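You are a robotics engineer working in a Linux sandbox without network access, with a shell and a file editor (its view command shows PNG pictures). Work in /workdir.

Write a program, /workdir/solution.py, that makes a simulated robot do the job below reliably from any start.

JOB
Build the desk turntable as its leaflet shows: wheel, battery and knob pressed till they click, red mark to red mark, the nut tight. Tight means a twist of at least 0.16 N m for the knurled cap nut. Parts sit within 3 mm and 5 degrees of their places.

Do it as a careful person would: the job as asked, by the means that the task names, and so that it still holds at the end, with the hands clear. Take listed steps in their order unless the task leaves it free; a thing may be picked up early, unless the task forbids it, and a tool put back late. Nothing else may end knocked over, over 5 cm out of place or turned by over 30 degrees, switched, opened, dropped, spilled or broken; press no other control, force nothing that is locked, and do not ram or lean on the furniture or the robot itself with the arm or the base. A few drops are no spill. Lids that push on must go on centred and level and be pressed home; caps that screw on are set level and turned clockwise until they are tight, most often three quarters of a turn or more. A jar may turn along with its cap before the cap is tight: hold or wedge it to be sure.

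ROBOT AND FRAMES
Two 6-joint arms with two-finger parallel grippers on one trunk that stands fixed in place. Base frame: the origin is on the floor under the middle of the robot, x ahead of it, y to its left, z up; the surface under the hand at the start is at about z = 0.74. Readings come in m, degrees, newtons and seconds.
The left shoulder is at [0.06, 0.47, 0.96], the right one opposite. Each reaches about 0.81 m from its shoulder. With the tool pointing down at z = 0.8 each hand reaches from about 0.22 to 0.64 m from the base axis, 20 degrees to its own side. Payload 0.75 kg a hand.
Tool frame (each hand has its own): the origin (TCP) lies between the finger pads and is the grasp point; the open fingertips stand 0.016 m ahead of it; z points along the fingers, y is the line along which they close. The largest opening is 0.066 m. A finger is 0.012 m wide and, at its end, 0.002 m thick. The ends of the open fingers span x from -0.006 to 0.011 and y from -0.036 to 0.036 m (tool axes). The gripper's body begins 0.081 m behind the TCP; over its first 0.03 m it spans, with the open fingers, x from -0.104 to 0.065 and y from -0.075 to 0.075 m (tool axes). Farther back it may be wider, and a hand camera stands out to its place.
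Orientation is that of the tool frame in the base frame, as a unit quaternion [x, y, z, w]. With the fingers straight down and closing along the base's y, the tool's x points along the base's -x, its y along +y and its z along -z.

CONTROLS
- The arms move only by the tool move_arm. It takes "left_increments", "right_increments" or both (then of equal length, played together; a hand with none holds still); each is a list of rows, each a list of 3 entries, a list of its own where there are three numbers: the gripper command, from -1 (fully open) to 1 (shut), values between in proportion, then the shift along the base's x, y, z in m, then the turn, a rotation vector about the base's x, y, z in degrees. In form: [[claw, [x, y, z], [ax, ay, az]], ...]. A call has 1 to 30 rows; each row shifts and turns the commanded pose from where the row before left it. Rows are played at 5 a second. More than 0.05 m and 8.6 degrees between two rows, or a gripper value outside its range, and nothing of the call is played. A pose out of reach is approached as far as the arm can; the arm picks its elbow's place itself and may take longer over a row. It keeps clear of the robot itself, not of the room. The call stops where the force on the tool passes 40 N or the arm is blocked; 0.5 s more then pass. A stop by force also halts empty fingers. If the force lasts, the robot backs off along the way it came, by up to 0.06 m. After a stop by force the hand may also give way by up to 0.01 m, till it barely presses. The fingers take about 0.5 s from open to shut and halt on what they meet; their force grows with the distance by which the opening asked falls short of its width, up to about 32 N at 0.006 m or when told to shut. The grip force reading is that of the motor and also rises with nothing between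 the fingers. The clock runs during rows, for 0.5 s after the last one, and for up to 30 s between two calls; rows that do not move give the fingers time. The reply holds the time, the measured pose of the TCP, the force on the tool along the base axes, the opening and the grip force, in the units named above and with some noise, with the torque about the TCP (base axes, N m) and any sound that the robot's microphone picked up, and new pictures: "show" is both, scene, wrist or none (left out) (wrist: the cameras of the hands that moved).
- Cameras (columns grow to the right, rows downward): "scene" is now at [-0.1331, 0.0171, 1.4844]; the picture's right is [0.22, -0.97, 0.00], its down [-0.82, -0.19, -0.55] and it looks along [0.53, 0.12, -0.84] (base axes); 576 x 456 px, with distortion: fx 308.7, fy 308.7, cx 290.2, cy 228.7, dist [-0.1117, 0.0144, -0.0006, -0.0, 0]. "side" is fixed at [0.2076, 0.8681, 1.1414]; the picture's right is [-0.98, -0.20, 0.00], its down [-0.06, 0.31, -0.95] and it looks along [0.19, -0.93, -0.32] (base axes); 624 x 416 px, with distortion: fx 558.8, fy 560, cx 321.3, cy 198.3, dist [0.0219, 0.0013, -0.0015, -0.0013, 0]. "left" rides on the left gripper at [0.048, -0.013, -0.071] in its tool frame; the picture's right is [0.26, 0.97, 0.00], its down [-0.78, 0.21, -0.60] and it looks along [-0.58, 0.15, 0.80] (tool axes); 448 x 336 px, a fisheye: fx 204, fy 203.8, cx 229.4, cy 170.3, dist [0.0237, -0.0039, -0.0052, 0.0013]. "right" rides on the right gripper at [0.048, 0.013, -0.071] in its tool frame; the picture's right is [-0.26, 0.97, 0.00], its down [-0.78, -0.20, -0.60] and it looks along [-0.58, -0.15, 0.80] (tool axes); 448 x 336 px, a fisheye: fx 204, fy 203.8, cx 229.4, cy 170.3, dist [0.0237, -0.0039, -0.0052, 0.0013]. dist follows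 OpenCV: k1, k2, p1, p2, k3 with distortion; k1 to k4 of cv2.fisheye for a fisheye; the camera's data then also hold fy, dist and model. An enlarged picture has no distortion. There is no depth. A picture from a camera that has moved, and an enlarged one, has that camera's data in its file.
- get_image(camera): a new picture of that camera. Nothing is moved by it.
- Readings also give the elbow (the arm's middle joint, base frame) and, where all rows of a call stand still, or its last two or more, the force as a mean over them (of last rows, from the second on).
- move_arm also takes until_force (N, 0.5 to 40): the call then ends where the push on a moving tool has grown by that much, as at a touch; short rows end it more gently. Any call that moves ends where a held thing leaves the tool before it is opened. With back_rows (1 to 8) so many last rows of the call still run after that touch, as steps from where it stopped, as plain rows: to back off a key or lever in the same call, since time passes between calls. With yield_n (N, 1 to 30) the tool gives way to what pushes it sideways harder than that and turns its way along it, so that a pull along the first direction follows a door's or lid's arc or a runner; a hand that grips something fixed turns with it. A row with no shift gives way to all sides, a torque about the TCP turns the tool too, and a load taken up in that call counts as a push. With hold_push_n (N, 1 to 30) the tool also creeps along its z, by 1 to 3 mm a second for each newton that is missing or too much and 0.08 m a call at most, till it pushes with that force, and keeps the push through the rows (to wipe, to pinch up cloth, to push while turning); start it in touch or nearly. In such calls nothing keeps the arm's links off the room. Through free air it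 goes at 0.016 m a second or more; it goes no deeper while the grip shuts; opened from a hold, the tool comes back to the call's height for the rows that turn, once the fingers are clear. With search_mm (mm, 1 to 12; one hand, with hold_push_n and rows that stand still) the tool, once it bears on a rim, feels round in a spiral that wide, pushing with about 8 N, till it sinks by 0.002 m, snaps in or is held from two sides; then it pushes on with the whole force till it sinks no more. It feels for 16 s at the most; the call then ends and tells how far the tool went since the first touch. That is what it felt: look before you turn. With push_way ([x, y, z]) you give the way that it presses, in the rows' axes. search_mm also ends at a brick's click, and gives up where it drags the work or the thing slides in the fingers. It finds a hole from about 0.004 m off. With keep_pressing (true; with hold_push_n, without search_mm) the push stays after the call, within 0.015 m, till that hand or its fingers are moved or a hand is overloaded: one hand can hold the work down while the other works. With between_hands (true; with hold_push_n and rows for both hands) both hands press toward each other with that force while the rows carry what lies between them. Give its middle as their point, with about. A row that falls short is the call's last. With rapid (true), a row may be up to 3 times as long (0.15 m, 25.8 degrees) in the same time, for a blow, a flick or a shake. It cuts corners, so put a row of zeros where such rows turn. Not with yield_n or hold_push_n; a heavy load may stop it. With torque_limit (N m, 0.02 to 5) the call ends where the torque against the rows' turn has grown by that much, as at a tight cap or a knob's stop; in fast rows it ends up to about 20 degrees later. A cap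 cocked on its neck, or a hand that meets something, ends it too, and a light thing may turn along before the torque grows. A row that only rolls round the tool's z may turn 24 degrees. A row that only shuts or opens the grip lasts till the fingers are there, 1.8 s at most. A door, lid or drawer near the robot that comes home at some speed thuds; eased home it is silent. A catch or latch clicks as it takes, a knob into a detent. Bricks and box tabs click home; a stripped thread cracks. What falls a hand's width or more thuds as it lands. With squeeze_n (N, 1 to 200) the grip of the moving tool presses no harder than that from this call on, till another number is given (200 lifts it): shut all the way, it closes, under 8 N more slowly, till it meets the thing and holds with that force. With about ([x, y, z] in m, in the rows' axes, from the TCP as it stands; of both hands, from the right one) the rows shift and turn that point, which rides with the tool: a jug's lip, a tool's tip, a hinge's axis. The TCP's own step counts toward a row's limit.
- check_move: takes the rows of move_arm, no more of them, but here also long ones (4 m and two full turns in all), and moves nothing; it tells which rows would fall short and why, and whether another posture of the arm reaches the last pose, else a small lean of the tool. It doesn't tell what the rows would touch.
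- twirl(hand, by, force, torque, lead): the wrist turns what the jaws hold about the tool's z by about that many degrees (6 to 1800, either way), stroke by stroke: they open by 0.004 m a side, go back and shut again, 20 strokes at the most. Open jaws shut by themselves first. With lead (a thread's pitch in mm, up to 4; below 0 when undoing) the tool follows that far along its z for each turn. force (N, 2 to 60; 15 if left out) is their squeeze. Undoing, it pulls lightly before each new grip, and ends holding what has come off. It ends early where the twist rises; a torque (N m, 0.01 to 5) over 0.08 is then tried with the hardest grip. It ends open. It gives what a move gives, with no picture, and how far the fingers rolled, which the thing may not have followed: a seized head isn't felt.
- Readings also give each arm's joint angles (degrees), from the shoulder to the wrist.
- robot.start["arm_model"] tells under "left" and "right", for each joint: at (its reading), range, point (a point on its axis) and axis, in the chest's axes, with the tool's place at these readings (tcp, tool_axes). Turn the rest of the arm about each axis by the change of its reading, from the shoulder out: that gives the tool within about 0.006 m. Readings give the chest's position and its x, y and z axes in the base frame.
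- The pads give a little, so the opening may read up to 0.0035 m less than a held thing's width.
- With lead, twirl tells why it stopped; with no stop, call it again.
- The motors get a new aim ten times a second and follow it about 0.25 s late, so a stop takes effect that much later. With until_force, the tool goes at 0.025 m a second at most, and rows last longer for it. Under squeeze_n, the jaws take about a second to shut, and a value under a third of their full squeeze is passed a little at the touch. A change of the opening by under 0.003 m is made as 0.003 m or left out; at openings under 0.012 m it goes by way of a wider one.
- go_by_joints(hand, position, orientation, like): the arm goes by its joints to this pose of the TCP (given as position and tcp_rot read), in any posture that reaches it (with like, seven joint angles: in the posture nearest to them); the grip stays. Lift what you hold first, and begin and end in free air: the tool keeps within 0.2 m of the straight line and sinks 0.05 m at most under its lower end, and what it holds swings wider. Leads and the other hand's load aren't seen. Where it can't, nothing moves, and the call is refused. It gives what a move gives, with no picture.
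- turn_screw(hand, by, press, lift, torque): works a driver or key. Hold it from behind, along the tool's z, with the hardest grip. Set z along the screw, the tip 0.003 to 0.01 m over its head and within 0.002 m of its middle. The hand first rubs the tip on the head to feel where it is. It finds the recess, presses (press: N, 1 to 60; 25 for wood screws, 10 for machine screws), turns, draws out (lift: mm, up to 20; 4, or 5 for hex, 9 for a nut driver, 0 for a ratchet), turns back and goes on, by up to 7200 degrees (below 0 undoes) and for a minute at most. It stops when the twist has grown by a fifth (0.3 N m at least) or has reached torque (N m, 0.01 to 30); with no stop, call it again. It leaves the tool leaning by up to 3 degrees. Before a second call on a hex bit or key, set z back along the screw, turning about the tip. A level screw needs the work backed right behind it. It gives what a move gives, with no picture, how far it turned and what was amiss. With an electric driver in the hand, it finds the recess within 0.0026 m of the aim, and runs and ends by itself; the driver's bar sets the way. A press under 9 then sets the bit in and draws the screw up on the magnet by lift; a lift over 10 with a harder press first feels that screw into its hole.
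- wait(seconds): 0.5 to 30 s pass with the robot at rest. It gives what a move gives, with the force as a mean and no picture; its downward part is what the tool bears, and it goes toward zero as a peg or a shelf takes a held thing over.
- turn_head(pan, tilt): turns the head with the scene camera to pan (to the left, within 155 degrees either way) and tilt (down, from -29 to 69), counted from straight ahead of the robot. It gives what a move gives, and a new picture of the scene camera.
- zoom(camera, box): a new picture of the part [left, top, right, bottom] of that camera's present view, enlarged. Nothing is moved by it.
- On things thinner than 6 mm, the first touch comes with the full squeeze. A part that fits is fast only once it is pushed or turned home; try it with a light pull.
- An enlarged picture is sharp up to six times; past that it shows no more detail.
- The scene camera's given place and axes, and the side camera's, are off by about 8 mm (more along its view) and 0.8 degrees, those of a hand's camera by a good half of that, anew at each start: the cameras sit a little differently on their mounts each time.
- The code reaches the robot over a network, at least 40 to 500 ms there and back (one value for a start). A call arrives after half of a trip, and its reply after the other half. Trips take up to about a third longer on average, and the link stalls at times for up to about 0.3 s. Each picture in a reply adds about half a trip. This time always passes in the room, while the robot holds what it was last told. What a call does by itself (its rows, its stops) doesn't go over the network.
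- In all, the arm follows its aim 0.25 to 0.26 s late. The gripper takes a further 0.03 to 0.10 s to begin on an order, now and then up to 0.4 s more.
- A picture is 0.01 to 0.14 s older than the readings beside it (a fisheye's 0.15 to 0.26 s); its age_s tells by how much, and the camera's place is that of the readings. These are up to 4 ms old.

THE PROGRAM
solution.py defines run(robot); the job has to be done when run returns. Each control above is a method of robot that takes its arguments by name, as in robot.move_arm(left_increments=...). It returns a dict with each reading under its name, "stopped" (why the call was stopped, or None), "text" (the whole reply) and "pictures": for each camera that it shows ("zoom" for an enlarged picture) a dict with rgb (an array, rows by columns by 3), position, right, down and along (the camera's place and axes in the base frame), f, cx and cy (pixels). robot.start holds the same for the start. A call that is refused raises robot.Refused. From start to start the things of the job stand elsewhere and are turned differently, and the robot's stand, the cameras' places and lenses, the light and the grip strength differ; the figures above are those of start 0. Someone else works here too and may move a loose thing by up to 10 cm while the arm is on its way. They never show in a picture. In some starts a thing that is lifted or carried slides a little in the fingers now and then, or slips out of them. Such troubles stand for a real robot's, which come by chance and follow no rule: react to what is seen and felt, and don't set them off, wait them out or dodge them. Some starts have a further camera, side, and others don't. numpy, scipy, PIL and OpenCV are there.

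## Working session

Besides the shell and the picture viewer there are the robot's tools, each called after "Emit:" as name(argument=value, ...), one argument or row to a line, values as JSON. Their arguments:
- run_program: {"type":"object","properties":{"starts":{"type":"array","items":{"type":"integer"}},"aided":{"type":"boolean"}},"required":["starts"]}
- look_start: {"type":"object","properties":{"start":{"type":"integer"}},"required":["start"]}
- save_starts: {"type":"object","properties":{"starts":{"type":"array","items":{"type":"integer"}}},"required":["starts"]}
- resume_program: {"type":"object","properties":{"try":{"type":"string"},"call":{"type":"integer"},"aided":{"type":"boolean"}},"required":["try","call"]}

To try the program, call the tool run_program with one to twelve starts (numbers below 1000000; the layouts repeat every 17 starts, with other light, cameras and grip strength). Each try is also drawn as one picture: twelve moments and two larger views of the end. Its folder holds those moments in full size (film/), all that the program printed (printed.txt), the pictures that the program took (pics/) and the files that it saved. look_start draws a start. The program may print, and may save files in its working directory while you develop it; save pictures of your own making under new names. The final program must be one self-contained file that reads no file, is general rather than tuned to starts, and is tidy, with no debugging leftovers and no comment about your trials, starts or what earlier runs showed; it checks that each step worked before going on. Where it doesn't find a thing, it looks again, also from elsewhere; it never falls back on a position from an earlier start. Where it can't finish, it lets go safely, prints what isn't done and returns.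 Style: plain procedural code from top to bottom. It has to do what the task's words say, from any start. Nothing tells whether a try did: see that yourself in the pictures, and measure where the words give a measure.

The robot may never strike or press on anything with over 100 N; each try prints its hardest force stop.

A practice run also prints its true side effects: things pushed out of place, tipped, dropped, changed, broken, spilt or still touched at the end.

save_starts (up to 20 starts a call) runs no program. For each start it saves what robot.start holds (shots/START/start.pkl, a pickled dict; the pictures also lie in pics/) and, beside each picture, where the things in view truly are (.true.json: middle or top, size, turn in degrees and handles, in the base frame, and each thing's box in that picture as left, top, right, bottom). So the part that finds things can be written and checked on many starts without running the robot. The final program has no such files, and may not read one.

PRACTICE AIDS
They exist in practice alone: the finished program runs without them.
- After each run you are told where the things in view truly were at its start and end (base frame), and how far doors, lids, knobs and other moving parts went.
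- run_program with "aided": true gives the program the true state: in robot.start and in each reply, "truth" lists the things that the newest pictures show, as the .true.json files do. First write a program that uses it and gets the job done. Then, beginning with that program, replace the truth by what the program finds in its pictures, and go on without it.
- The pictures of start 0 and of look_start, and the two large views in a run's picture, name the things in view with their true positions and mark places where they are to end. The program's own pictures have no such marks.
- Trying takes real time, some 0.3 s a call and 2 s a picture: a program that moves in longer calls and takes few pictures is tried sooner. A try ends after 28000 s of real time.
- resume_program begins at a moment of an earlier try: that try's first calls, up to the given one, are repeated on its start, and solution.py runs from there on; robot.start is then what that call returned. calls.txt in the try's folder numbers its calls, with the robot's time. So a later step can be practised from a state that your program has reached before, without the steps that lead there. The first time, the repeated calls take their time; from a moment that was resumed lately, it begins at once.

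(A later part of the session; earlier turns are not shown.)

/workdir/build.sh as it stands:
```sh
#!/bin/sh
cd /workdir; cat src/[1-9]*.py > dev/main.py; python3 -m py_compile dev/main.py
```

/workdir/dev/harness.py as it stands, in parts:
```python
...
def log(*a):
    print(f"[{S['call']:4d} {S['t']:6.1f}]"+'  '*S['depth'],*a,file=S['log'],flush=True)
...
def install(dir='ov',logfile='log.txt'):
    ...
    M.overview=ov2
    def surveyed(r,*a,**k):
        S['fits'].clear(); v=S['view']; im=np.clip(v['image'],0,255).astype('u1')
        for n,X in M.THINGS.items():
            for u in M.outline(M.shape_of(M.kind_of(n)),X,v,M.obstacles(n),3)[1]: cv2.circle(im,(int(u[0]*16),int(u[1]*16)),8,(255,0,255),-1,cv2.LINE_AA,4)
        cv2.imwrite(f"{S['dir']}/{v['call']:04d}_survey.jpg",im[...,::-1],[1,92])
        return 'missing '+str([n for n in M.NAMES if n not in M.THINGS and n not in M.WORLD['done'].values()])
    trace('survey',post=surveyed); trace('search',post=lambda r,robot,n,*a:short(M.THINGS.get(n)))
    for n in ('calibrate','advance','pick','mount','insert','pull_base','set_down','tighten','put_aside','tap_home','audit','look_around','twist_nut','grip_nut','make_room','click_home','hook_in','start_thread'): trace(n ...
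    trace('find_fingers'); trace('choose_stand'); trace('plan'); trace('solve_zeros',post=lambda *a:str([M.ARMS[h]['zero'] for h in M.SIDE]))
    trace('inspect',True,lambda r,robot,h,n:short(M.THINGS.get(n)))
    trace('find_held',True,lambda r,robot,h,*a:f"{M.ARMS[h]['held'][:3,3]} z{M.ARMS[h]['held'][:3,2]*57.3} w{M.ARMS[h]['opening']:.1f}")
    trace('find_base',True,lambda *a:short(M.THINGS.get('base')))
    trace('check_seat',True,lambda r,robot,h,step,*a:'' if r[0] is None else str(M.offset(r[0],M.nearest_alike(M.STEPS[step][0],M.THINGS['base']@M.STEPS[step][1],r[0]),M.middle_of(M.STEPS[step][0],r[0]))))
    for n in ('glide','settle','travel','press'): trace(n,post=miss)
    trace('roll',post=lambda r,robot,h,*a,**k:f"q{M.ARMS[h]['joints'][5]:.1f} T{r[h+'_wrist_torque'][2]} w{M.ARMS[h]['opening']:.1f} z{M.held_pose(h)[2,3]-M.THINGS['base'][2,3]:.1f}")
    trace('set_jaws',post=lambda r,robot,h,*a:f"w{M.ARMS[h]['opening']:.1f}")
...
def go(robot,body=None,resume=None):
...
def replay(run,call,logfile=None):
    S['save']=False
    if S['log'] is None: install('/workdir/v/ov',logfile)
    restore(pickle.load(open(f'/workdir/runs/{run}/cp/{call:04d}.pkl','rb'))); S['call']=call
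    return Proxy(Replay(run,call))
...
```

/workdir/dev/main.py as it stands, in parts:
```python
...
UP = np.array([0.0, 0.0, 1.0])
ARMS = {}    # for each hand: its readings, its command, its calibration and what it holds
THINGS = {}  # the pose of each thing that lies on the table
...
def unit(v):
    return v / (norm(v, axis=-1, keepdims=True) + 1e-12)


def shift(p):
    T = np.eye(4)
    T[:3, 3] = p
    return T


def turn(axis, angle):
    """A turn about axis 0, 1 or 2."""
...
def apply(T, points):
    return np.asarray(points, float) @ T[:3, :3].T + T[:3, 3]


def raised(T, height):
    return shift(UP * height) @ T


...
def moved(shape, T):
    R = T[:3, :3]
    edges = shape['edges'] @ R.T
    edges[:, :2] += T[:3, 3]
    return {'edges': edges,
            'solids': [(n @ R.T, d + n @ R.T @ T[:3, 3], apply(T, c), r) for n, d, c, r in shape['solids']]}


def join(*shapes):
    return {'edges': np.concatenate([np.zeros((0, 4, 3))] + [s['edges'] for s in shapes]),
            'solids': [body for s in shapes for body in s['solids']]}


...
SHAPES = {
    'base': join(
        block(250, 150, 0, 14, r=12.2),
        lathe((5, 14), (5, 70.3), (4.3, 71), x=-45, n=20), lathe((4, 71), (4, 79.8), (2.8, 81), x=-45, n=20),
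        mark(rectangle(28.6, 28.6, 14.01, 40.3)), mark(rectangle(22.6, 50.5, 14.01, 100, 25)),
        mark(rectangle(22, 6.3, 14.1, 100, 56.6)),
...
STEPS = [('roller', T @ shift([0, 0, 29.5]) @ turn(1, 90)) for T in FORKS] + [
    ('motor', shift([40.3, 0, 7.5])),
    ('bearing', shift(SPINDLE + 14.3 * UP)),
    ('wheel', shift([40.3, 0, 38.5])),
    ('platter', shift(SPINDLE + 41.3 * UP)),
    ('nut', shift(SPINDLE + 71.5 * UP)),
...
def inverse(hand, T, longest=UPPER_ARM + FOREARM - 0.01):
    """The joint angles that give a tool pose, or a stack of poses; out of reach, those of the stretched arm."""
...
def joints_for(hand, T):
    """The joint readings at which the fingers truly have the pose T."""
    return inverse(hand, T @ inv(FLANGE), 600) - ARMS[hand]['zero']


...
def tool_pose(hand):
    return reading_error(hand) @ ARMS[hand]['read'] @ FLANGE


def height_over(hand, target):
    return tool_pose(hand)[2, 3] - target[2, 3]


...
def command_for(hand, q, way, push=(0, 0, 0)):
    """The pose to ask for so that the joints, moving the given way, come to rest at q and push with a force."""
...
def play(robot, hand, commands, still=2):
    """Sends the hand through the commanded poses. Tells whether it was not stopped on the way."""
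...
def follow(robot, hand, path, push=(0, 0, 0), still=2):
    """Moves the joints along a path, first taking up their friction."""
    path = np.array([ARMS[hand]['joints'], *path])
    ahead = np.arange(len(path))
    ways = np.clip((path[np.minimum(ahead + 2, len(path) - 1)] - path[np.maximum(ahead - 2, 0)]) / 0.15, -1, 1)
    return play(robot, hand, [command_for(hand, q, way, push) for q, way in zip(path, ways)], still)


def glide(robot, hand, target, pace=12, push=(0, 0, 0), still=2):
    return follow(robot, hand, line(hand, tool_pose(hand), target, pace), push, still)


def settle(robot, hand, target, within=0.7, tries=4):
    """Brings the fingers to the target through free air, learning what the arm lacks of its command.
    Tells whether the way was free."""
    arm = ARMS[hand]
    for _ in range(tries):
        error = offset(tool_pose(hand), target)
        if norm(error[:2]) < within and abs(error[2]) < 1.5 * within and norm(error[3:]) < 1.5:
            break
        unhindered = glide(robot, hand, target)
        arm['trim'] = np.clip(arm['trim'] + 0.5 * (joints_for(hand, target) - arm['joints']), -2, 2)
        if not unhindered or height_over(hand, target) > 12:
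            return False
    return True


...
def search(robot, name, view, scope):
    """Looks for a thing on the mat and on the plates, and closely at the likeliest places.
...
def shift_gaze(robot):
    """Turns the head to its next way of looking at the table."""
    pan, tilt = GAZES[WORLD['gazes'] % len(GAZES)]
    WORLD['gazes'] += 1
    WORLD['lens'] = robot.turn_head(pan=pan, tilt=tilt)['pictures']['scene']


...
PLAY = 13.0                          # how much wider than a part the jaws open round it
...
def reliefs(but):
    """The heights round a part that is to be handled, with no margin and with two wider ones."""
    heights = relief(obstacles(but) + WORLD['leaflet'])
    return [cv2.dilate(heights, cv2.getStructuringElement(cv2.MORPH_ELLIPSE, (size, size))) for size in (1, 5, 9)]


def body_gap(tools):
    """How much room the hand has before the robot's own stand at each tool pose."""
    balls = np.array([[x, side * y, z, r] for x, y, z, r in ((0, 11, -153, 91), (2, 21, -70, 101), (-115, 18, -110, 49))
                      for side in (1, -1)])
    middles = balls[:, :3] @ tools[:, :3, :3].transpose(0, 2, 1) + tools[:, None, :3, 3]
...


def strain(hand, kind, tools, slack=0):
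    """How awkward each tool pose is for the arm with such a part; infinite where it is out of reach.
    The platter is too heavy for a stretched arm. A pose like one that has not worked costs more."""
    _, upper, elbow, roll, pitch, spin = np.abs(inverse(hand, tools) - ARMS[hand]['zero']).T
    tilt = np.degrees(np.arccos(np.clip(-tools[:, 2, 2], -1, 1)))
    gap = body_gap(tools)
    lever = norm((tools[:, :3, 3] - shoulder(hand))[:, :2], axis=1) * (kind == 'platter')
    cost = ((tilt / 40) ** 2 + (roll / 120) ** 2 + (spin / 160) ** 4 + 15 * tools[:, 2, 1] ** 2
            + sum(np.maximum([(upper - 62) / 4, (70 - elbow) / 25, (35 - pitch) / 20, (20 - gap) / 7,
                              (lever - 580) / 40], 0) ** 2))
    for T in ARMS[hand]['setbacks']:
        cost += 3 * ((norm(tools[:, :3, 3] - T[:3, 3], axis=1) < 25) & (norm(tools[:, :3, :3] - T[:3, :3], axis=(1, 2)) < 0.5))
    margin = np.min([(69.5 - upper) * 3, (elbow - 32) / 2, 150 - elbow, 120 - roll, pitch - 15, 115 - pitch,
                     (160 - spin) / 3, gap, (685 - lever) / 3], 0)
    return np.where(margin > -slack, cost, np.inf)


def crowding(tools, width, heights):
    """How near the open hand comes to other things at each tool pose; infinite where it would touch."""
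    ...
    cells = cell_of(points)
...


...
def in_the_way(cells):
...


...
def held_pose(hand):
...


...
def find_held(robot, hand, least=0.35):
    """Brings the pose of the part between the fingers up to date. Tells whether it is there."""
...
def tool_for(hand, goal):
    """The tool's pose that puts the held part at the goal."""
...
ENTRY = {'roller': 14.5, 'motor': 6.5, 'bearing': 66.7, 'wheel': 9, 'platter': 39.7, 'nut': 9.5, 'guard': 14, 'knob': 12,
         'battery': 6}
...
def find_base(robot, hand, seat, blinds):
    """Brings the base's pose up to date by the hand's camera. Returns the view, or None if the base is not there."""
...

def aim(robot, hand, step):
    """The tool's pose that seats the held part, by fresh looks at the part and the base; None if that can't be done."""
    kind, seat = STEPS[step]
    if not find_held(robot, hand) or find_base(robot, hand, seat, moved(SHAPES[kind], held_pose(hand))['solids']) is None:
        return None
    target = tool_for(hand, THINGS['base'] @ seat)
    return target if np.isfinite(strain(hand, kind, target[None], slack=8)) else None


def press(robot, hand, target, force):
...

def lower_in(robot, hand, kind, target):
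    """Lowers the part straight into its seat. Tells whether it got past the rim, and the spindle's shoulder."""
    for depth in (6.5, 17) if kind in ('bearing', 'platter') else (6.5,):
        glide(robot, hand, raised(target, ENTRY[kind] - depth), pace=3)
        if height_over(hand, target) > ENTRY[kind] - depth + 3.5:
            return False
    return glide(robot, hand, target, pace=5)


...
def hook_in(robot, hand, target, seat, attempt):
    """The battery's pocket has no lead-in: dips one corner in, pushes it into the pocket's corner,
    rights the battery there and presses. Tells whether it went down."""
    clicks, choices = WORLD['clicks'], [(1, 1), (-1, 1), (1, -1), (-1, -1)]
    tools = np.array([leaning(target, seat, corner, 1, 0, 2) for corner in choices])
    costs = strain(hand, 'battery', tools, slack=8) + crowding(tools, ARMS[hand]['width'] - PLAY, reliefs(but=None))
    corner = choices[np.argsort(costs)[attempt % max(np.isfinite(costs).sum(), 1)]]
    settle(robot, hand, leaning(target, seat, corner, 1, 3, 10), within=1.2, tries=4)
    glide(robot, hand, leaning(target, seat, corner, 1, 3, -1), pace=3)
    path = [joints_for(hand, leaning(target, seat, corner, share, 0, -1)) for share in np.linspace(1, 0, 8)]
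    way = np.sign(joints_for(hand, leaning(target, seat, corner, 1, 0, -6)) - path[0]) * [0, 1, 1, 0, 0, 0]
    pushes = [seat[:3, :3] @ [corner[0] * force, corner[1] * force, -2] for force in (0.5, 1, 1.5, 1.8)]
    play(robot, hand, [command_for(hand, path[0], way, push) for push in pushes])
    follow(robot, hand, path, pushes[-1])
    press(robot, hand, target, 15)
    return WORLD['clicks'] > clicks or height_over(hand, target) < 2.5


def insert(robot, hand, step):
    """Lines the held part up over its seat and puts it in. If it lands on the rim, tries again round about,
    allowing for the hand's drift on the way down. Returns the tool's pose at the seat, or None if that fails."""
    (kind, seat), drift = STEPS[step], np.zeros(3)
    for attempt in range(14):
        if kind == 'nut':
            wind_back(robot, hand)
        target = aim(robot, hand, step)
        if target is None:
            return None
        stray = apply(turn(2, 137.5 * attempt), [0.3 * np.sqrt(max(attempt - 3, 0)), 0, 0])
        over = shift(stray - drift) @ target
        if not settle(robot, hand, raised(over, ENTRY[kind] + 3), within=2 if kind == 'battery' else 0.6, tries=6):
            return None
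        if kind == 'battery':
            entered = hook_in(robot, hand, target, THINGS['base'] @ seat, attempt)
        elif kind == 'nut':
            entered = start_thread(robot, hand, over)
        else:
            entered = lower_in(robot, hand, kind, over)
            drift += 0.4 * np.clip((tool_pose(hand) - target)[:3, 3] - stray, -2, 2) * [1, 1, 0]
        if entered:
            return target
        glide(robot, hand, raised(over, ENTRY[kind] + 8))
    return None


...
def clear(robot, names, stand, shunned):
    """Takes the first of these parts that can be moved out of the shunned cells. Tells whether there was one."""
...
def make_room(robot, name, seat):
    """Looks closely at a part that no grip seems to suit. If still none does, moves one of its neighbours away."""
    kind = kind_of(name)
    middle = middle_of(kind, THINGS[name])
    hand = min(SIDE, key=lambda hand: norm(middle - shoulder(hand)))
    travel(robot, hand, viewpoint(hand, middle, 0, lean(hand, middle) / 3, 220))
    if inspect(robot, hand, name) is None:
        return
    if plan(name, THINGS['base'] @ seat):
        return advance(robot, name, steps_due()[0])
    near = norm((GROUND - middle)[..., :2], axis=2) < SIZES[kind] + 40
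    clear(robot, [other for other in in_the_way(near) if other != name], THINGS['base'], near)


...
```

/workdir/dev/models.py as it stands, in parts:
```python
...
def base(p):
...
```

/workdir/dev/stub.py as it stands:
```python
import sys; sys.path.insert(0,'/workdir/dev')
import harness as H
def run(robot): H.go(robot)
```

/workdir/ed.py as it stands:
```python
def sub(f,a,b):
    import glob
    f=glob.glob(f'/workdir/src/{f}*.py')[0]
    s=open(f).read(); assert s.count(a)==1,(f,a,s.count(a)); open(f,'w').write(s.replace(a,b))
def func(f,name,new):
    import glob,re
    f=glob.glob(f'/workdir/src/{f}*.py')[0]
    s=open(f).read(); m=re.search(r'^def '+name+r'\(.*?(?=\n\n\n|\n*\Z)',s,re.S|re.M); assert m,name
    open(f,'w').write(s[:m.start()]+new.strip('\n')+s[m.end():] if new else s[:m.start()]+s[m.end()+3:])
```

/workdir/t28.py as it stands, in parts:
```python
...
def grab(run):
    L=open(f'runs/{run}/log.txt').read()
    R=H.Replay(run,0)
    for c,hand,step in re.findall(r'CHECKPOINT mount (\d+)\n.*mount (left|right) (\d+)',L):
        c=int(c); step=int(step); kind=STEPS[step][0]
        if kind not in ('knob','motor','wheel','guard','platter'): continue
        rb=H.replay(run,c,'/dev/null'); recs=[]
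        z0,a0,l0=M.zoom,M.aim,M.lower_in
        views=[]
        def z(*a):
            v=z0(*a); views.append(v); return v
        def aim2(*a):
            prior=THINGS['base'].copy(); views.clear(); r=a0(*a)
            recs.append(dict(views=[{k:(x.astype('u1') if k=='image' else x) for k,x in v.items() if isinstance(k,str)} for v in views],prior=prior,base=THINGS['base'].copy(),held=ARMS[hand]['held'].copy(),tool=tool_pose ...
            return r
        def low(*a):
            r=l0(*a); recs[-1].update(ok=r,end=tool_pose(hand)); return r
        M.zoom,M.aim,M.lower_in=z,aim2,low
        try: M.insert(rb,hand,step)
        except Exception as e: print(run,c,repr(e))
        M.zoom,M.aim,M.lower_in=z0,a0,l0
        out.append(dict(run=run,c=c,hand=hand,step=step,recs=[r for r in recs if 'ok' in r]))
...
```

```bash
cd /workdir; python3 - <<'E'
from ed import *
func(8,'aim','''def aim(robot, hand, step):
    """The tool's pose that seats the held part, by fresh looks at the part and the base.
    None if either is not seen, or if the part has slid so far in the fingers that the hand can't go there."""
    kind, seat = STEPS[step]
    if not find_held(robot, hand) or find_base(robot, hand, seat, moved(SHAPES[kind], held_pose(hand))['solids']) is None:
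        return None
    target = tool_for(hand, THINGS['base'] @ seat)
    return target if np.isfinite(hardship(hand, kind, target[None])) else None
''')
sub(8,'def aim(robot','''def hardship(hand, kind, tools):
    """How awkward and how crowded these tool poses are for a hand that holds the part; infinite where impossible."""
    return strain(hand, kind, tools, slack=8) + crowding(tools, ARMS[hand]['width'] - PLAY, reliefs(but=None))


def aim(robot''')
sub(8,"""    costs = strain(hand, 'battery', tools, slack=8) + crowding(tools, ARMS[hand]['width'] - PLAY, reliefs(but=None))
""","""    costs = hardship(hand, 'battery', tools)
""")
E
./build.sh; cat > t30.py <<'E'
# would the crowding check in aim() have fired in recorded mounts?
import sys; sys.path.insert(0,'dev')
import harness as H, pickle, numpy as np, glob, re
import main as M
from main import *
for run in sys.argv[1:]:
    L=open(f'runs/{run}/log.txt').read(); o=''
    for c,hand,step in re.findall(r'CHECKPOINT mount (\d+)\n.*mount (left|right) (\d+)',L):
        c=int(c); step=int(step); kind=STEPS[step][0]
        rb=H.replay(run,c,'/dev/null'); h0=M.hardship; rec=[]
        def h(hand,kind,tools):
            r=h0(hand,kind,tools)
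            if len(tools)==1:
                w=ARMS[hand]['width']; R=reliefs(None)
                rec.append('/'.join(f'{crowding(tools,x,R)[0]:.0f}' for x in (w-PLAY,w))); return strain(hand,kind,tools,8)
            return r
        M.hardship=h
        try: M.insert(rb,hand,step)
        except Exception as e: rec.append(repr(e))
        M.hardship=h0
        if any(r!='0/0' for r in rec): o+=f' {kind}@{c}:'+','.join(rec)
    print(run,o)
E
(python3 t30.py 024_start51 024_start52 024_start54 024_start55 024_start57 023_start36 023_start39 023_start41 023_start42 >/tmp/o1 &  python3 t30.py 024_start60 024_start61 024_start63 024_start64 024_start67 023_start44 023_start45 023_start48 023_start49; wait; cat /tmp/o1)
```

```text
024_start60  roller@237:2/0 roller@258:2/0 roller@285:2/0
024_start61  roller@159:2/0 roller@187:2/0 roller@214:inf/inf wheel@311:2/0 knob@475:0/0,0/0,0/0,0/2,0/0,0/0
024_start63  roller@154:2/0 roller@176:2/0 roller@198:2/0
024_start64  roller@172:2/0 roller@222:2/0 roller@250:2/0
024_start67  roller@246:2/0 roller@273:2/0 roller@299:inf/0 wheel@402:inf/2
023_start44  roller@155:2/0 roller@177:2/0 roller@204:inf/0 motor@248:2/2,2/2,StopIteration('diverged at 265: move_arm vs zoom') knob@514:0/0,0/0,StopIteration('diverged at 531: move_arm vs zoom') battery@636:0/0,StopIteration('diverged at 649: move_arm vs go_by_joints')
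023_start45  roller@135:2/0 roller@162:2/0 roller@206:2/0 wheel@277:inf/0 knob@433:0/0,0/0,StopIteration('diverged at 450: move_arm vs zoom') battery@491:0/0,StopIteration('diverged at 504: move_arm vs go_by_joints')
023_start48  roller@106:2/0 roller@133:2/0 roller@159:inf/0 motor@183:0/2 battery@450:0/0,StopIteration('diverged at 463: move_arm vs zoom')
023_start49  roller@152:2/0 roller@205:inf/0 roller@242:2/0 motor@265:0/0,0/0,StopIteration('diverged at 278: move_arm vs zoom') guard@470:0/0,0/0,StopIteration('diverged at 487: move_arm vs zoom') battery@536:0/0,StopIteration('diverged at 550: move_arm vs go_by_joints')
024_start51  roller@193:2/0 roller@218:2/0 roller@263:2/0,2/0 wheel@344:inf/0,inf/0,inf/2,inf/0
024_start52  roller@136:2/0 roller@164:inf/0 roller@187:inf/inf motor@210:2/2,0/2
024_start54  roller@280:2/0 roller@302:2/0 roller@325:2/0
024_start55  roller@144:2/0 roller@186:2/0 roller@234:2/0
024_start57  roller@169:2/0 roller@190:2/0 roller@216:2/0
023_start36  roller@137:2/0 roller@163:2/0 roller@205:2/0 wheel@295:inf/0 battery@530:0/0,StopIteration('diverged at 543: move_arm vs go_by_joints')
023_start39  roller@128:2/0,2/0 roller@163:inf/inf roller@186:inf/0 bearing@268:2/0 knob@511:0/0,0/0,0/0,StopIteration('diverged at 532: move_arm vs zoom') battery@588:0/0,StopIteration('diverged at 601: move_arm vs go_by_joints')
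023_start41  roller@169:2/0 roller@193:2/0 roller@236:2/0 knob@481:0/0,0/0,StopIteration('diverged at 496: move_arm vs zoom') battery@591:0/0,StopIteration('diverged at 604: move_arm vs go_by_joints')
023_start42  roller@153:2/0 roller@176:2/0 roller@219:2/0 wheel@295:2/2,2/2,StopIteration('diverged at 307: zoom vs move_arm') battery@524:0/0,StopIteration('diverged at 537: move_arm vs go_by_joints')
```

```bash
cd /workdir; grep -E "^\[ 5(1[7-9]|2[0-5])" runs/024_start61/log.txt | grep "<<" | cut -c1-330; cat > t31.py <<'E'
import sys; sys.path.insert(0,'dev')
import harness as H, numpy as np
import main as M
from main import *
rb=H.replay('024_start61',475,'/dev/null')
def h(hand,kind,tools):
    print(inverse(hand,tools[0]).round(0),body_gap(tools)); return strain(hand,kind,tools,8)
M.hardship=h
M.insert(rb,'right',9)
E
python3 t31.py; grep -h "joints allow" runs/024_start61/log.txt | head -3;  python3 rp.py 024_start61 518 520 | cut -c1-900
```

```text
[ 525  963.7]     << move_arm stopped in row 3 (right hand): the force on the tool passed its limit at 40 N (the readings are from after the stop); the commanded pose is now the measured one stopped in row 3 (right hand): the force on the tool passed its limit at 40 N (the readings are from after the stop); the commanded pose is
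[ 49.  24. 117.   1.  39.  -7.] [56.9]
[ 47.  22. 122.   4.  31. -12.] [53.6]
[ 48.  21. 123.   3.  30. -11.] [52.8]
[ 46.  22. 122.  10.  30. -19.] [56.2]
[ 46.  18. 135.  48.   7. -58.] [40.]
[  44.   18.  140.  130.   10. -141.] [35.5]
518 move_arm 950.6 [ 287.9 -202.6  786.5] [-1.3, 0.1, 6.4] [0.08, 0.16, 0.12] 0.0207 32.6  
519 move_arm 952.2 [ 283.4 -209.7  780.8] [0.5, 0.6, 0.6] [0.06, 0.14, 0.11] 0.0207 33.3  
520 move_arm 954.0 [ 284.1 -208.9  780.6] [1.0, 1.7, -0.2] [0.01, 0.14, 0.12] 0.0207 33.3  
```

```bash
cd /workdir; python3 - <<'E'
from ed import *
func(8,'aim','''def aim(robot, hand, step):
    """The tool's pose that seats the held part, by fresh looks at the part and the base; None if that can't be done."""
    kind, seat = STEPS[step]
    if not find_held(robot, hand) or find_base(robot, hand, seat, moved(SHAPES[kind], held_pose(hand))['solids']) is None:
        return None
    target = tool_for(hand, THINGS['base'] @ seat)
    return target if np.isfinite(strain(hand, kind, target[None], slack=8)) else None
''')
sub(8,'''def hardship(hand, kind, tools):
    """How awkward and how crowded these tool poses are for a hand that holds the part; infinite where impossible."""
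    return strain(hand, kind, tools, slack=8) + crowding(tools, ARMS[hand]['width'] - PLAY, reliefs(but=None))


''','')
sub(8,"""    costs = hardship(hand, 'battery', tools)
""","""    costs = strain(hand, 'battery', tools, slack=8) + crowding(tools, ARMS[hand]['width'] - PLAY, reliefs(but=None))
""")
sub(6,"120 - roll, pitch - 15, 115 - pitch,","120 - roll, (pitch - 15) * 3, 115 - pitch,")
sub(3,'''    Tells whether the way was free."""''','''    Tells whether they got near it unhindered."""''')
sub(3,"""        if not unhindered or height_over(hand, target) > 12:
            return False
    return True
""","""        if not unhindered or height_over(hand, target) > 12:
            return False
    return norm((tool_pose(hand) - target)[:2, 3]) < within + 5
""")
E
./build.sh; grep -h "= settle" runs/02[34]*/log.txt | python3 -c "
import sys,re,numpy as np
E=np.array([[float(x) for x in re.search(r'err\[(.*?)\]',l).group(1).split()] for l in sys.stdin])
d=np.hypot(E[:,0],E[:,1]); print(len(d),np.sort(d)[-15:].round(1))"
cat > solution.py <<'E'
import sys; sys.path.insert(0,'/workdir/dev')
import harness as H
from main import *
import main as M
def body(robot):
    hand,step='right',9; kind='knob'
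    for dx,dy in [(0,0),(0,1.5),(0,-1.5),(1.5,0),(-1.5,0),(0,0),(0,0.8),(0,2.2),(1,1),(-1,1)]:
        target=M.aim(robot,hand,step)
        if target is None: break
        x=unit(target[:3,0]*[1,1,0]); y=np.cross(UP,x)
        over=shift(dx*x+dy*y)@target
        def e(): 
            d=(tool_pose(hand)-target)[:3,3]; return f'({d@x:.1f},{d@y:.1f},{d[2]:.1f})'
        M.settle(robot,hand,raised(over,15),within=0.5,tries=6); o=f'{dx},{dy} sw{ARMS[hand]["held"][0,2]*57:.0f} '+e()
        M.glide(robot,hand,raised(over,5.5),pace=3); o+=e()
        if height_over(hand,target)>9:
            q=joints_for(hand,raised(over,9)); way=np.sign(joints_for(hand,raised(over,4))-q)
            for f,a in ((4,1.5),(6,2)):
                M.play(robot,hand,[command_for(hand,q,way,[a*np.cos(k*np.pi/3),a*np.sin(k*np.pi/3),-f]) for k in range(7)]+[command_for(hand,q,way,[0,0,-f])]); o+=' w'+e()
                if height_over(hand,target)<9: break
        print(o)
        M.glide(robot,hand,raised(over,20))
def run(robot): H.go(robot,body,resume=('024_start61',475))
E
```

```text
1215 [ 2.3  2.4  2.4  2.7  3.2  5.3  5.5  5.7  5.7  5.8  6.1  6.6  6.7  9.
 15.9]
```

Emit:
resume_program(
  try="024_start61",
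  call=475,
  aided=true,
)

```text
start 61: the program ran to its end; ended at 959 s after 45 calls; force stops 0; side effects: tt knob is still touched; picture: runs/025_start61/film.png
truly, at the start (base frame, m): turntable base middle [0.556, -0.02, 0.781], turned -88.0 degrees; roller middle [0.369, 0.202, 0.752], turned 79.0 degrees; roller middle [0.431, 0.194, 0.752], turned 90.0 degrees; roller middle [0.346, 0.063, 0.752], turned 177.0 degrees; brass bearing middle [0.28, 0.19, 0.754], turned -93.0 degrees; stepper motor middle [0.535, 0.241, 0.76], turned -61.0 degrees; dotted platter middle [0.539, -0.269, 0.755], turned -141.0 degrees; wheel guard middle [0.353, -0.173, 0.768], turned 54.0 degrees; drive wheel middle [0.399, 0.128, 0.747], turned 134.0 degrees; knurled cap nut middle [0.411, -0.014, 0.748], turned -10.0 degrees; battery pack middle [0.394, -0.256, 0.751], turned -164.0 degrees; speed knob middle [0.444, -0.094, 0.75], turned 74.0 degrees; green plug middle [0.451, -0.429, 0.745], turned 0.0 degrees; green plug middle [0.405, -0.429, 0.745], turned 0.0 degrees; white plug middle [0.346, -0.429, 0.746], turned 0.0 degrees; white plug middle [0.3, -0.429, 0.746], turned 0.0 degrees
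truly, at the end (base frame, m): turntable base middle [0.329, -0.095, 0.781], turned -80.0 degrees; roller middle [0.369, -0.067, 0.77], turned -20.0 degrees; roller middle [0.283, -0.082, 0.77], turned 40.0 degrees; roller middle [0.313, -0.002, 0.77], turned 100.0 degrees; brass bearing middle [0.321, -0.05, 0.769], turned -27.0 degrees; stepper motor middle [0.336, -0.134, 0.768], turned -170.0 degrees; dotted platter middle [0.321, -0.05, 0.797], turned -131.0 degrees; wheel guard middle [0.338, -0.144, 0.783], turned -80.0 degrees; drive wheel middle [0.336, -0.134, 0.786], turned 69.0 degrees; knurled cap nut middle [0.321, -0.05, 0.82], turned -164.0 degrees; battery pack middle [0.394, -0.256, 0.751], turned -164.0 degrees; speed knob middle [0.301, -0.198, 0.786], turned -172.0 degrees; white plug middle [0.3, -0.429, 0.746], turned 0.0 degrees; white plug middle [0.346, -0.429, 0.746], turned 0.0 degrees; green plug middle [0.405, -0.429, 0.745], turned 0.0 degrees; green plug middle [0.451, -0.429, 0.745], turned 0.0 degrees
0,0 sw0 (0.1,-0.3,15.2)(0.0,0.9,5.2)
0,1.5 sw-7 (0.4,1.4,14.8)(-0.1,2.0,10.4) w(1.5,1.4,6.7)
0,-1.5 sw-10 (-0.1,-1.6,14.9)(-2.7,-0.7,11.8) w(-2.1,-1.1,11.7) w(1.0,0.8,8.0)
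1.5,0 sw-13 (1.7,0.2,14.7)(1.4,0.8,6.4)
-1.5,0 sw-13 (-1.1,0.1,15.3)(-4.7,1.1,12.7) w(-4.8,1.1,12.7) w(-4.6,1.2,12.7)
done 9 cpu 2 calls 520 t 958.1 real 77
```

```bash
cd /workdir; grep -B2 -A2 -h -E "= settle" runs/02[34]*/log.txt | python3 -c "
import sys,re,numpy as np
L=sys.stdin.read().split('\n')
for i,l in enumerate(L):
    if '= settle' in l:
        E=[float(x) for x in re.search(r'err\[(.*?)\]',l).group(1).split()]
        if np.hypot(*E[:2])>5: print(re.sub(' +',' ',l)[:150]); print('      ',re.sub(' +',' ',L[i+1])[:100])"
cat > solution.py <<'E'
import sys; sys.path.insert(0,'/workdir/dev')
import harness as H
from main import *
import main as M
def body(robot):
    hand,step='right',9; kind='knob'
    for dx,dy in [(-1.5,0),(0,-1.5),(0,0),(-1,1),(2.5,1),(0.8,3),(-1,-1),(0,0)]:
        target=M.aim(robot,hand,step)
        if target is None: break
        x=unit(target[:3,0]*[1,1,0]); y=np.cross(UP,x)
        over=shift(dx*x+dy*y)@target
        def e(): 
            d=(tool_pose(hand)-target)[:3,3]; return f'({d@x:.1f},{d@y:.1f},{d[2]:.1f})'
        M.settle(robot,hand,raised(over,15),within=0.5,tries=6); o=f'{dx},{dy} sw{ARMS[hand]["held"][0,2]*57:.0f} '+e()
        M.glide(robot,hand,raised(over,11),pace=2); o+=e()
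        q=joints_for(hand,raised(over,11)); way=np.sign(joints_for(hand,raised(over,4))-q)
        for f,a in ((2,1),(3,1.5),(4,2)):
            M.play(robot,hand,[command_for(hand,q,way,[a*np.cos(k*np.pi/3),a*np.sin(k*np.pi/3),-f]) for k in range(7)]+[command_for(hand,q,way,[0,0,-f])]); o+=' w'+e()
            if height_over(hand,target)<9: break
        print(o)
        M.glide(robot,hand,raised(over,20))
def run(robot): H.go(robot,body,resume=('024_start61',475))
E
```

```text
[ 507 865.9] = settle right <366.5,-177.9,833.2 t19.2 y-152> -> None err[ 8.4 3.1 21.7 2.1 -2.3 -0.3] F[ 6.3 -3. 35.1]
       [ 508 868.5] << move_arm stopped in row 11 (right hand): the force on the tool passed its limit at 4
[ 517 879.6] = settle right <365.2,-178.0,833.2 t24.2 y-152> -> None err[ 4.3 3.8 21.8 1.9 -2.2 0. ] F[ -0.7 -13.9 36.2]
       [ 518 882.4] << move_arm stopped in row 11 (right hand): the force on the tool passed its limit at 4
[ 527 893.9] = settle right <362.8,-179.7,834.3 t30.8 y-152> -> None err[ 1.4 6.6 19. 2.2 -1.8 0.2] F[-1.9 -1.8 27.7]
       [ 528 897.0] << move_arm stopped in row 13 (right hand): the force on the tool passed its limit at 4
[ 537 908.5] = settle right <363.0,-177.2,834.8 t33.0 y-151> -> None err[ 3.1 5.2 19.2 2.2 -1.7 0.3] F[-5.7 1. 28.3]
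       [ 538 911.9] << move_arm stopped in row 13 (right hand): the force on the tool passed its limit at 4
[ 547 923.5] = settle right <362.6,-177.2,834.8 t36.1 y-150> -> None err[ 2.9 5. 19.3 2.4 -1.6 -0.3] F[-4.8 0.7 25.7]
       [ 548 926.7] = glide right <362.6,-177.2,825.3 t36.1 y-150> -> True err[ 5.4 5.8 28.8 3.2 -2.5 -0.4]
[ 557 938.2] = settle right <362.9,-176.9,835.1 t37.6 y-148> -> None err[ 4. 3.5 18.7 2. -1.7 -0.1] F[-4.9 -3.3 26.9]
       [ 558 941.4] = glide right <362.9,-176.9,825.6 t37.6 y-148> -> True err[ 7.2 5.8 28.4 2.9 -2.8 -0. ]
[ 567 953.0] = settle right <360.7,-176.8,835.0 t42.6 y-146> -> None err[ 4.2 3.6 19.1 2.1 -1.6 -0.1] F[-2.4 -3.8 28.7]
       [ 568 956.2] = glide right <360.7,-176.8,825.5 t42.6 y-146> -> True err[ 5.9 5.6 28.7 2.9 -2.7 -0. ]
[ 577 968.0] = settle right <359.8,-178.3,833.6 t45.1 y-147> -> None err[ 3.8 5.4 20.2 2.5 -1.9 0.2] F[ 1.4 2.8 30.8]
       [ 578 971.9] << move_arm stopped in row 14 (right hand): the force on the tool passed its limit at 4
[ 587 983.5] = settle right <360.2,-177.6,833.7 t47.3 y-147> -> None err[ 3. 4.8 20.4 2.2 -1.7 0.1] F[-0.4 -1.1 30.1]
       [ 588 986.9] = glide right <360.2,-177.6,824.2 t47.3 y-147> -> True err[ 4.6 6.5 29.6 3.2 -2.9 -0.2]
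[ 522 957.6] = settle right <298.3,-201.5,790.0 t29.9 y-124> -> True err[-11.7 -10.7 -7.4 -4.1 4.4 -0.4] F[ 2.1 2. -2.4]
       [ 523 960.3] = glide right <298.3,-201.5,780.5 t29.9 y-124> -> True err[-10.2 -9.9 -5.1 -3.6 4.2 -0.
```

Emit:
resume_program(
  try="024_start61",
  call=475,
  aided=true,
)

```text
start 61: the program ran to its end; ended at 1034 s after 86 calls; force stops 0; side effects: tt knob is still touched; picture: runs/026_start61/film.png
truly, at the start (base frame, m): turntable base middle [0.556, -0.02, 0.781], turned -88.0 degrees; roller middle [0.369, 0.202, 0.752], turned 79.0 degrees; roller middle [0.431, 0.194, 0.752], turned 90.0 degrees; roller middle [0.346, 0.063, 0.752], turned 177.0 degrees; brass bearing middle [0.28, 0.19, 0.754], turned -93.0 degrees; stepper motor middle [0.535, 0.241, 0.76], turned -61.0 degrees; dotted platter middle [0.539, -0.269, 0.755], turned -141.0 degrees; wheel guard middle [0.353, -0.173, 0.768], turned 54.0 degrees; drive wheel middle [0.399, 0.128, 0.747], turned 134.0 degrees; knurled cap nut middle [0.411, -0.014, 0.748], turned -10.0 degrees; battery pack middle [0.394, -0.256, 0.751], turned -164.0 degrees; speed knob middle [0.444, -0.094, 0.75], turned 74.0 degrees; green plug middle [0.451, -0.429, 0.745], turned 0.0 degrees; green plug middle [0.405, -0.429, 0.745], turned 0.0 degrees; white plug middle [0.346, -0.429, 0.746], turned 0.0 degrees; white plug middle [0.3, -0.429, 0.746], turned 0.0 degrees
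truly, at the end (base frame, m): turntable base middle [0.329, -0.095, 0.781], turned -80.0 degrees; roller middle [0.313, -0.002, 0.77], turned 99.0 degrees; stepper motor middle [0.336, -0.134, 0.768], turned -170.0 degrees; dotted platter middle [0.321, -0.05, 0.797], turned -131.0 degrees; wheel guard middle [0.337, -0.144, 0.783], turned -80.0 degrees; drive wheel middle [0.336, -0.134, 0.786], turned 69.0 degrees; knurled cap nut middle [0.321, -0.05, 0.82], turned -164.0 degrees; battery pack middle [0.394, -0.256, 0.751], turned -164.0 degrees; speed knob middle [0.299, -0.199, 0.783], turned -173.0 degrees; white plug middle [0.3, -0.429, 0.746], turned 0.0 degrees; white plug middle [0.346, -0.429, 0.746], turned 0.0 degrees; green plug middle [0.405, -0.429, 0.745], turned 0.0 degrees; green plug middle [0.451, -0.429, 0.745], turned 0.0 degrees; laser module middle [0.458, 0.52, 0.761], turned -90.0 degrees; copper heat sink middle [0.458, 0.45, 0.757], turned -84.0 degrees; white lead middle [0.323, -0.544, 0.743]
-1.5,0 sw0 (-2.0,0.3,15.1)(-0.9,0.4,12.8) w(0.5,1.1,8.8)
0,-1.5 sw-4 (0.7,-1.0,14.8)(-0.9,-1.5,12.6) w(-1.0,-1.4,12.5) w(-0.7,-1.5,12.5) w(-0.7,-1.8,12.5)
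0,0 sw-5 (-0.7,-0.3,15.5)(-0.8,-0.2,12.8) w(-0.2,0.7,11.3) w(0.4,1.0,8.1)
-1,1 sw-8 (-0.7,0.7,14.3)(-1.6,1.8,13.2) w(-2.1,1.6,12.6) w(-2.0,1.9,12.6) w(-1.6,2.1,12.3)
2.5,1 sw-10 (2.3,1.4,14.3)(1.9,1.0,11.4) w(1.7,1.0,9.9) w(2.7,0.5,9.6) w(3.4,-0.2,8.9)
0.8,3 sw-10 (0.3,3.2,15.3)(0.9,3.5,12.8) w(0.7,3.5,12.6) w(0.7,3.6,12.5) w(0.8,3.6,12.6)
-1,-1 sw-11 (-0.8,-1.1,14.6)(-2.6,-1.6,12.8) w(-3.1,-1.6,12.8) w(-3.0,-1.4,12.6) w(-2.5,-1.2,12.6)
0,0 sw-13 (0.1,-0.1,15.7)(0.2,0.6,11.5) w(1.1,1.0,9.3) w(1.4,0.6,8.5)
done 9 cpu 2 calls 561 t 1033.7 real 189
```

```bash
cd /workdir; python3 - <<'E'
from ed import *
func(8,'press','''def bear_down(robot, hand, target, pushes):
    """Holds the hand at the target while it pushes with these forces in turn."""
    q = joints_for(hand, target)
    way = np.sign(joints_for(hand, raised(target, -5)) - q)
    play(robot, hand, [command_for(hand, q, way, push) for push in pushes], still=0)


def press(robot, hand, target, force):
    """Pushes down with a force that grows evenly, rocking a little, and eases off again."""
    forces = np.r_[np.arange(2, force, 3), [force] * 4]
    bear_down(robot, hand, target, [apply(turn(2, 90 * k), [1, 0, -f]) for k, f in enumerate(forces)])
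    follow(robot, hand, [ARMS[hand]['joints']] * 3)
''')
sub(8,'def lower_in(','''def wiggle_in(robot, hand, kind, target):
    """Sets the part on the rim of its seat and circles there under a light push. Tells whether it has sunk in."""
    rim = raised(target, ENTRY[kind] - 1)
    glide(robot, hand, rim, pace=2)
    circling = [apply(turn(2, 60 * k), [f / 2, 0, -f]) for k, f in enumerate(np.linspace(2, 4.5, 20))]
    bear_down(robot, hand, rim, circling + [-4.5 * UP] * 3)
    return height_over(hand, rim) < 0


def lower_in(''')
sub(8,"entered = lower_in(robot, hand, kind, over)","entered = (attempt == 0 or wiggle_in(robot, hand, kind, over)) and lower_in(robot, hand, kind, over)")
sub(8,"[0.3 * np.sqrt(max(attempt - 3, 0)), 0, 0]","[0.5 * np.sqrt(max(attempt - 1, 0)), 0, 0]")
sub(9,"""    clear(robot, [other for other in in_the_way(near) if other != name], THINGS['base'], near)
""","""    if not clear(robot, [other for other in in_the_way(near) if other != name], THINGS['base'], near):
        shift_gaze(robot)
""")
E
./build.sh; sed -i "s/'hook_in','start_thread'): trace/'hook_in','start_thread','wiggle_in'): trace/" dev/harness.py; cp dev/stub.py solution.py
```

```text
(no output)
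```

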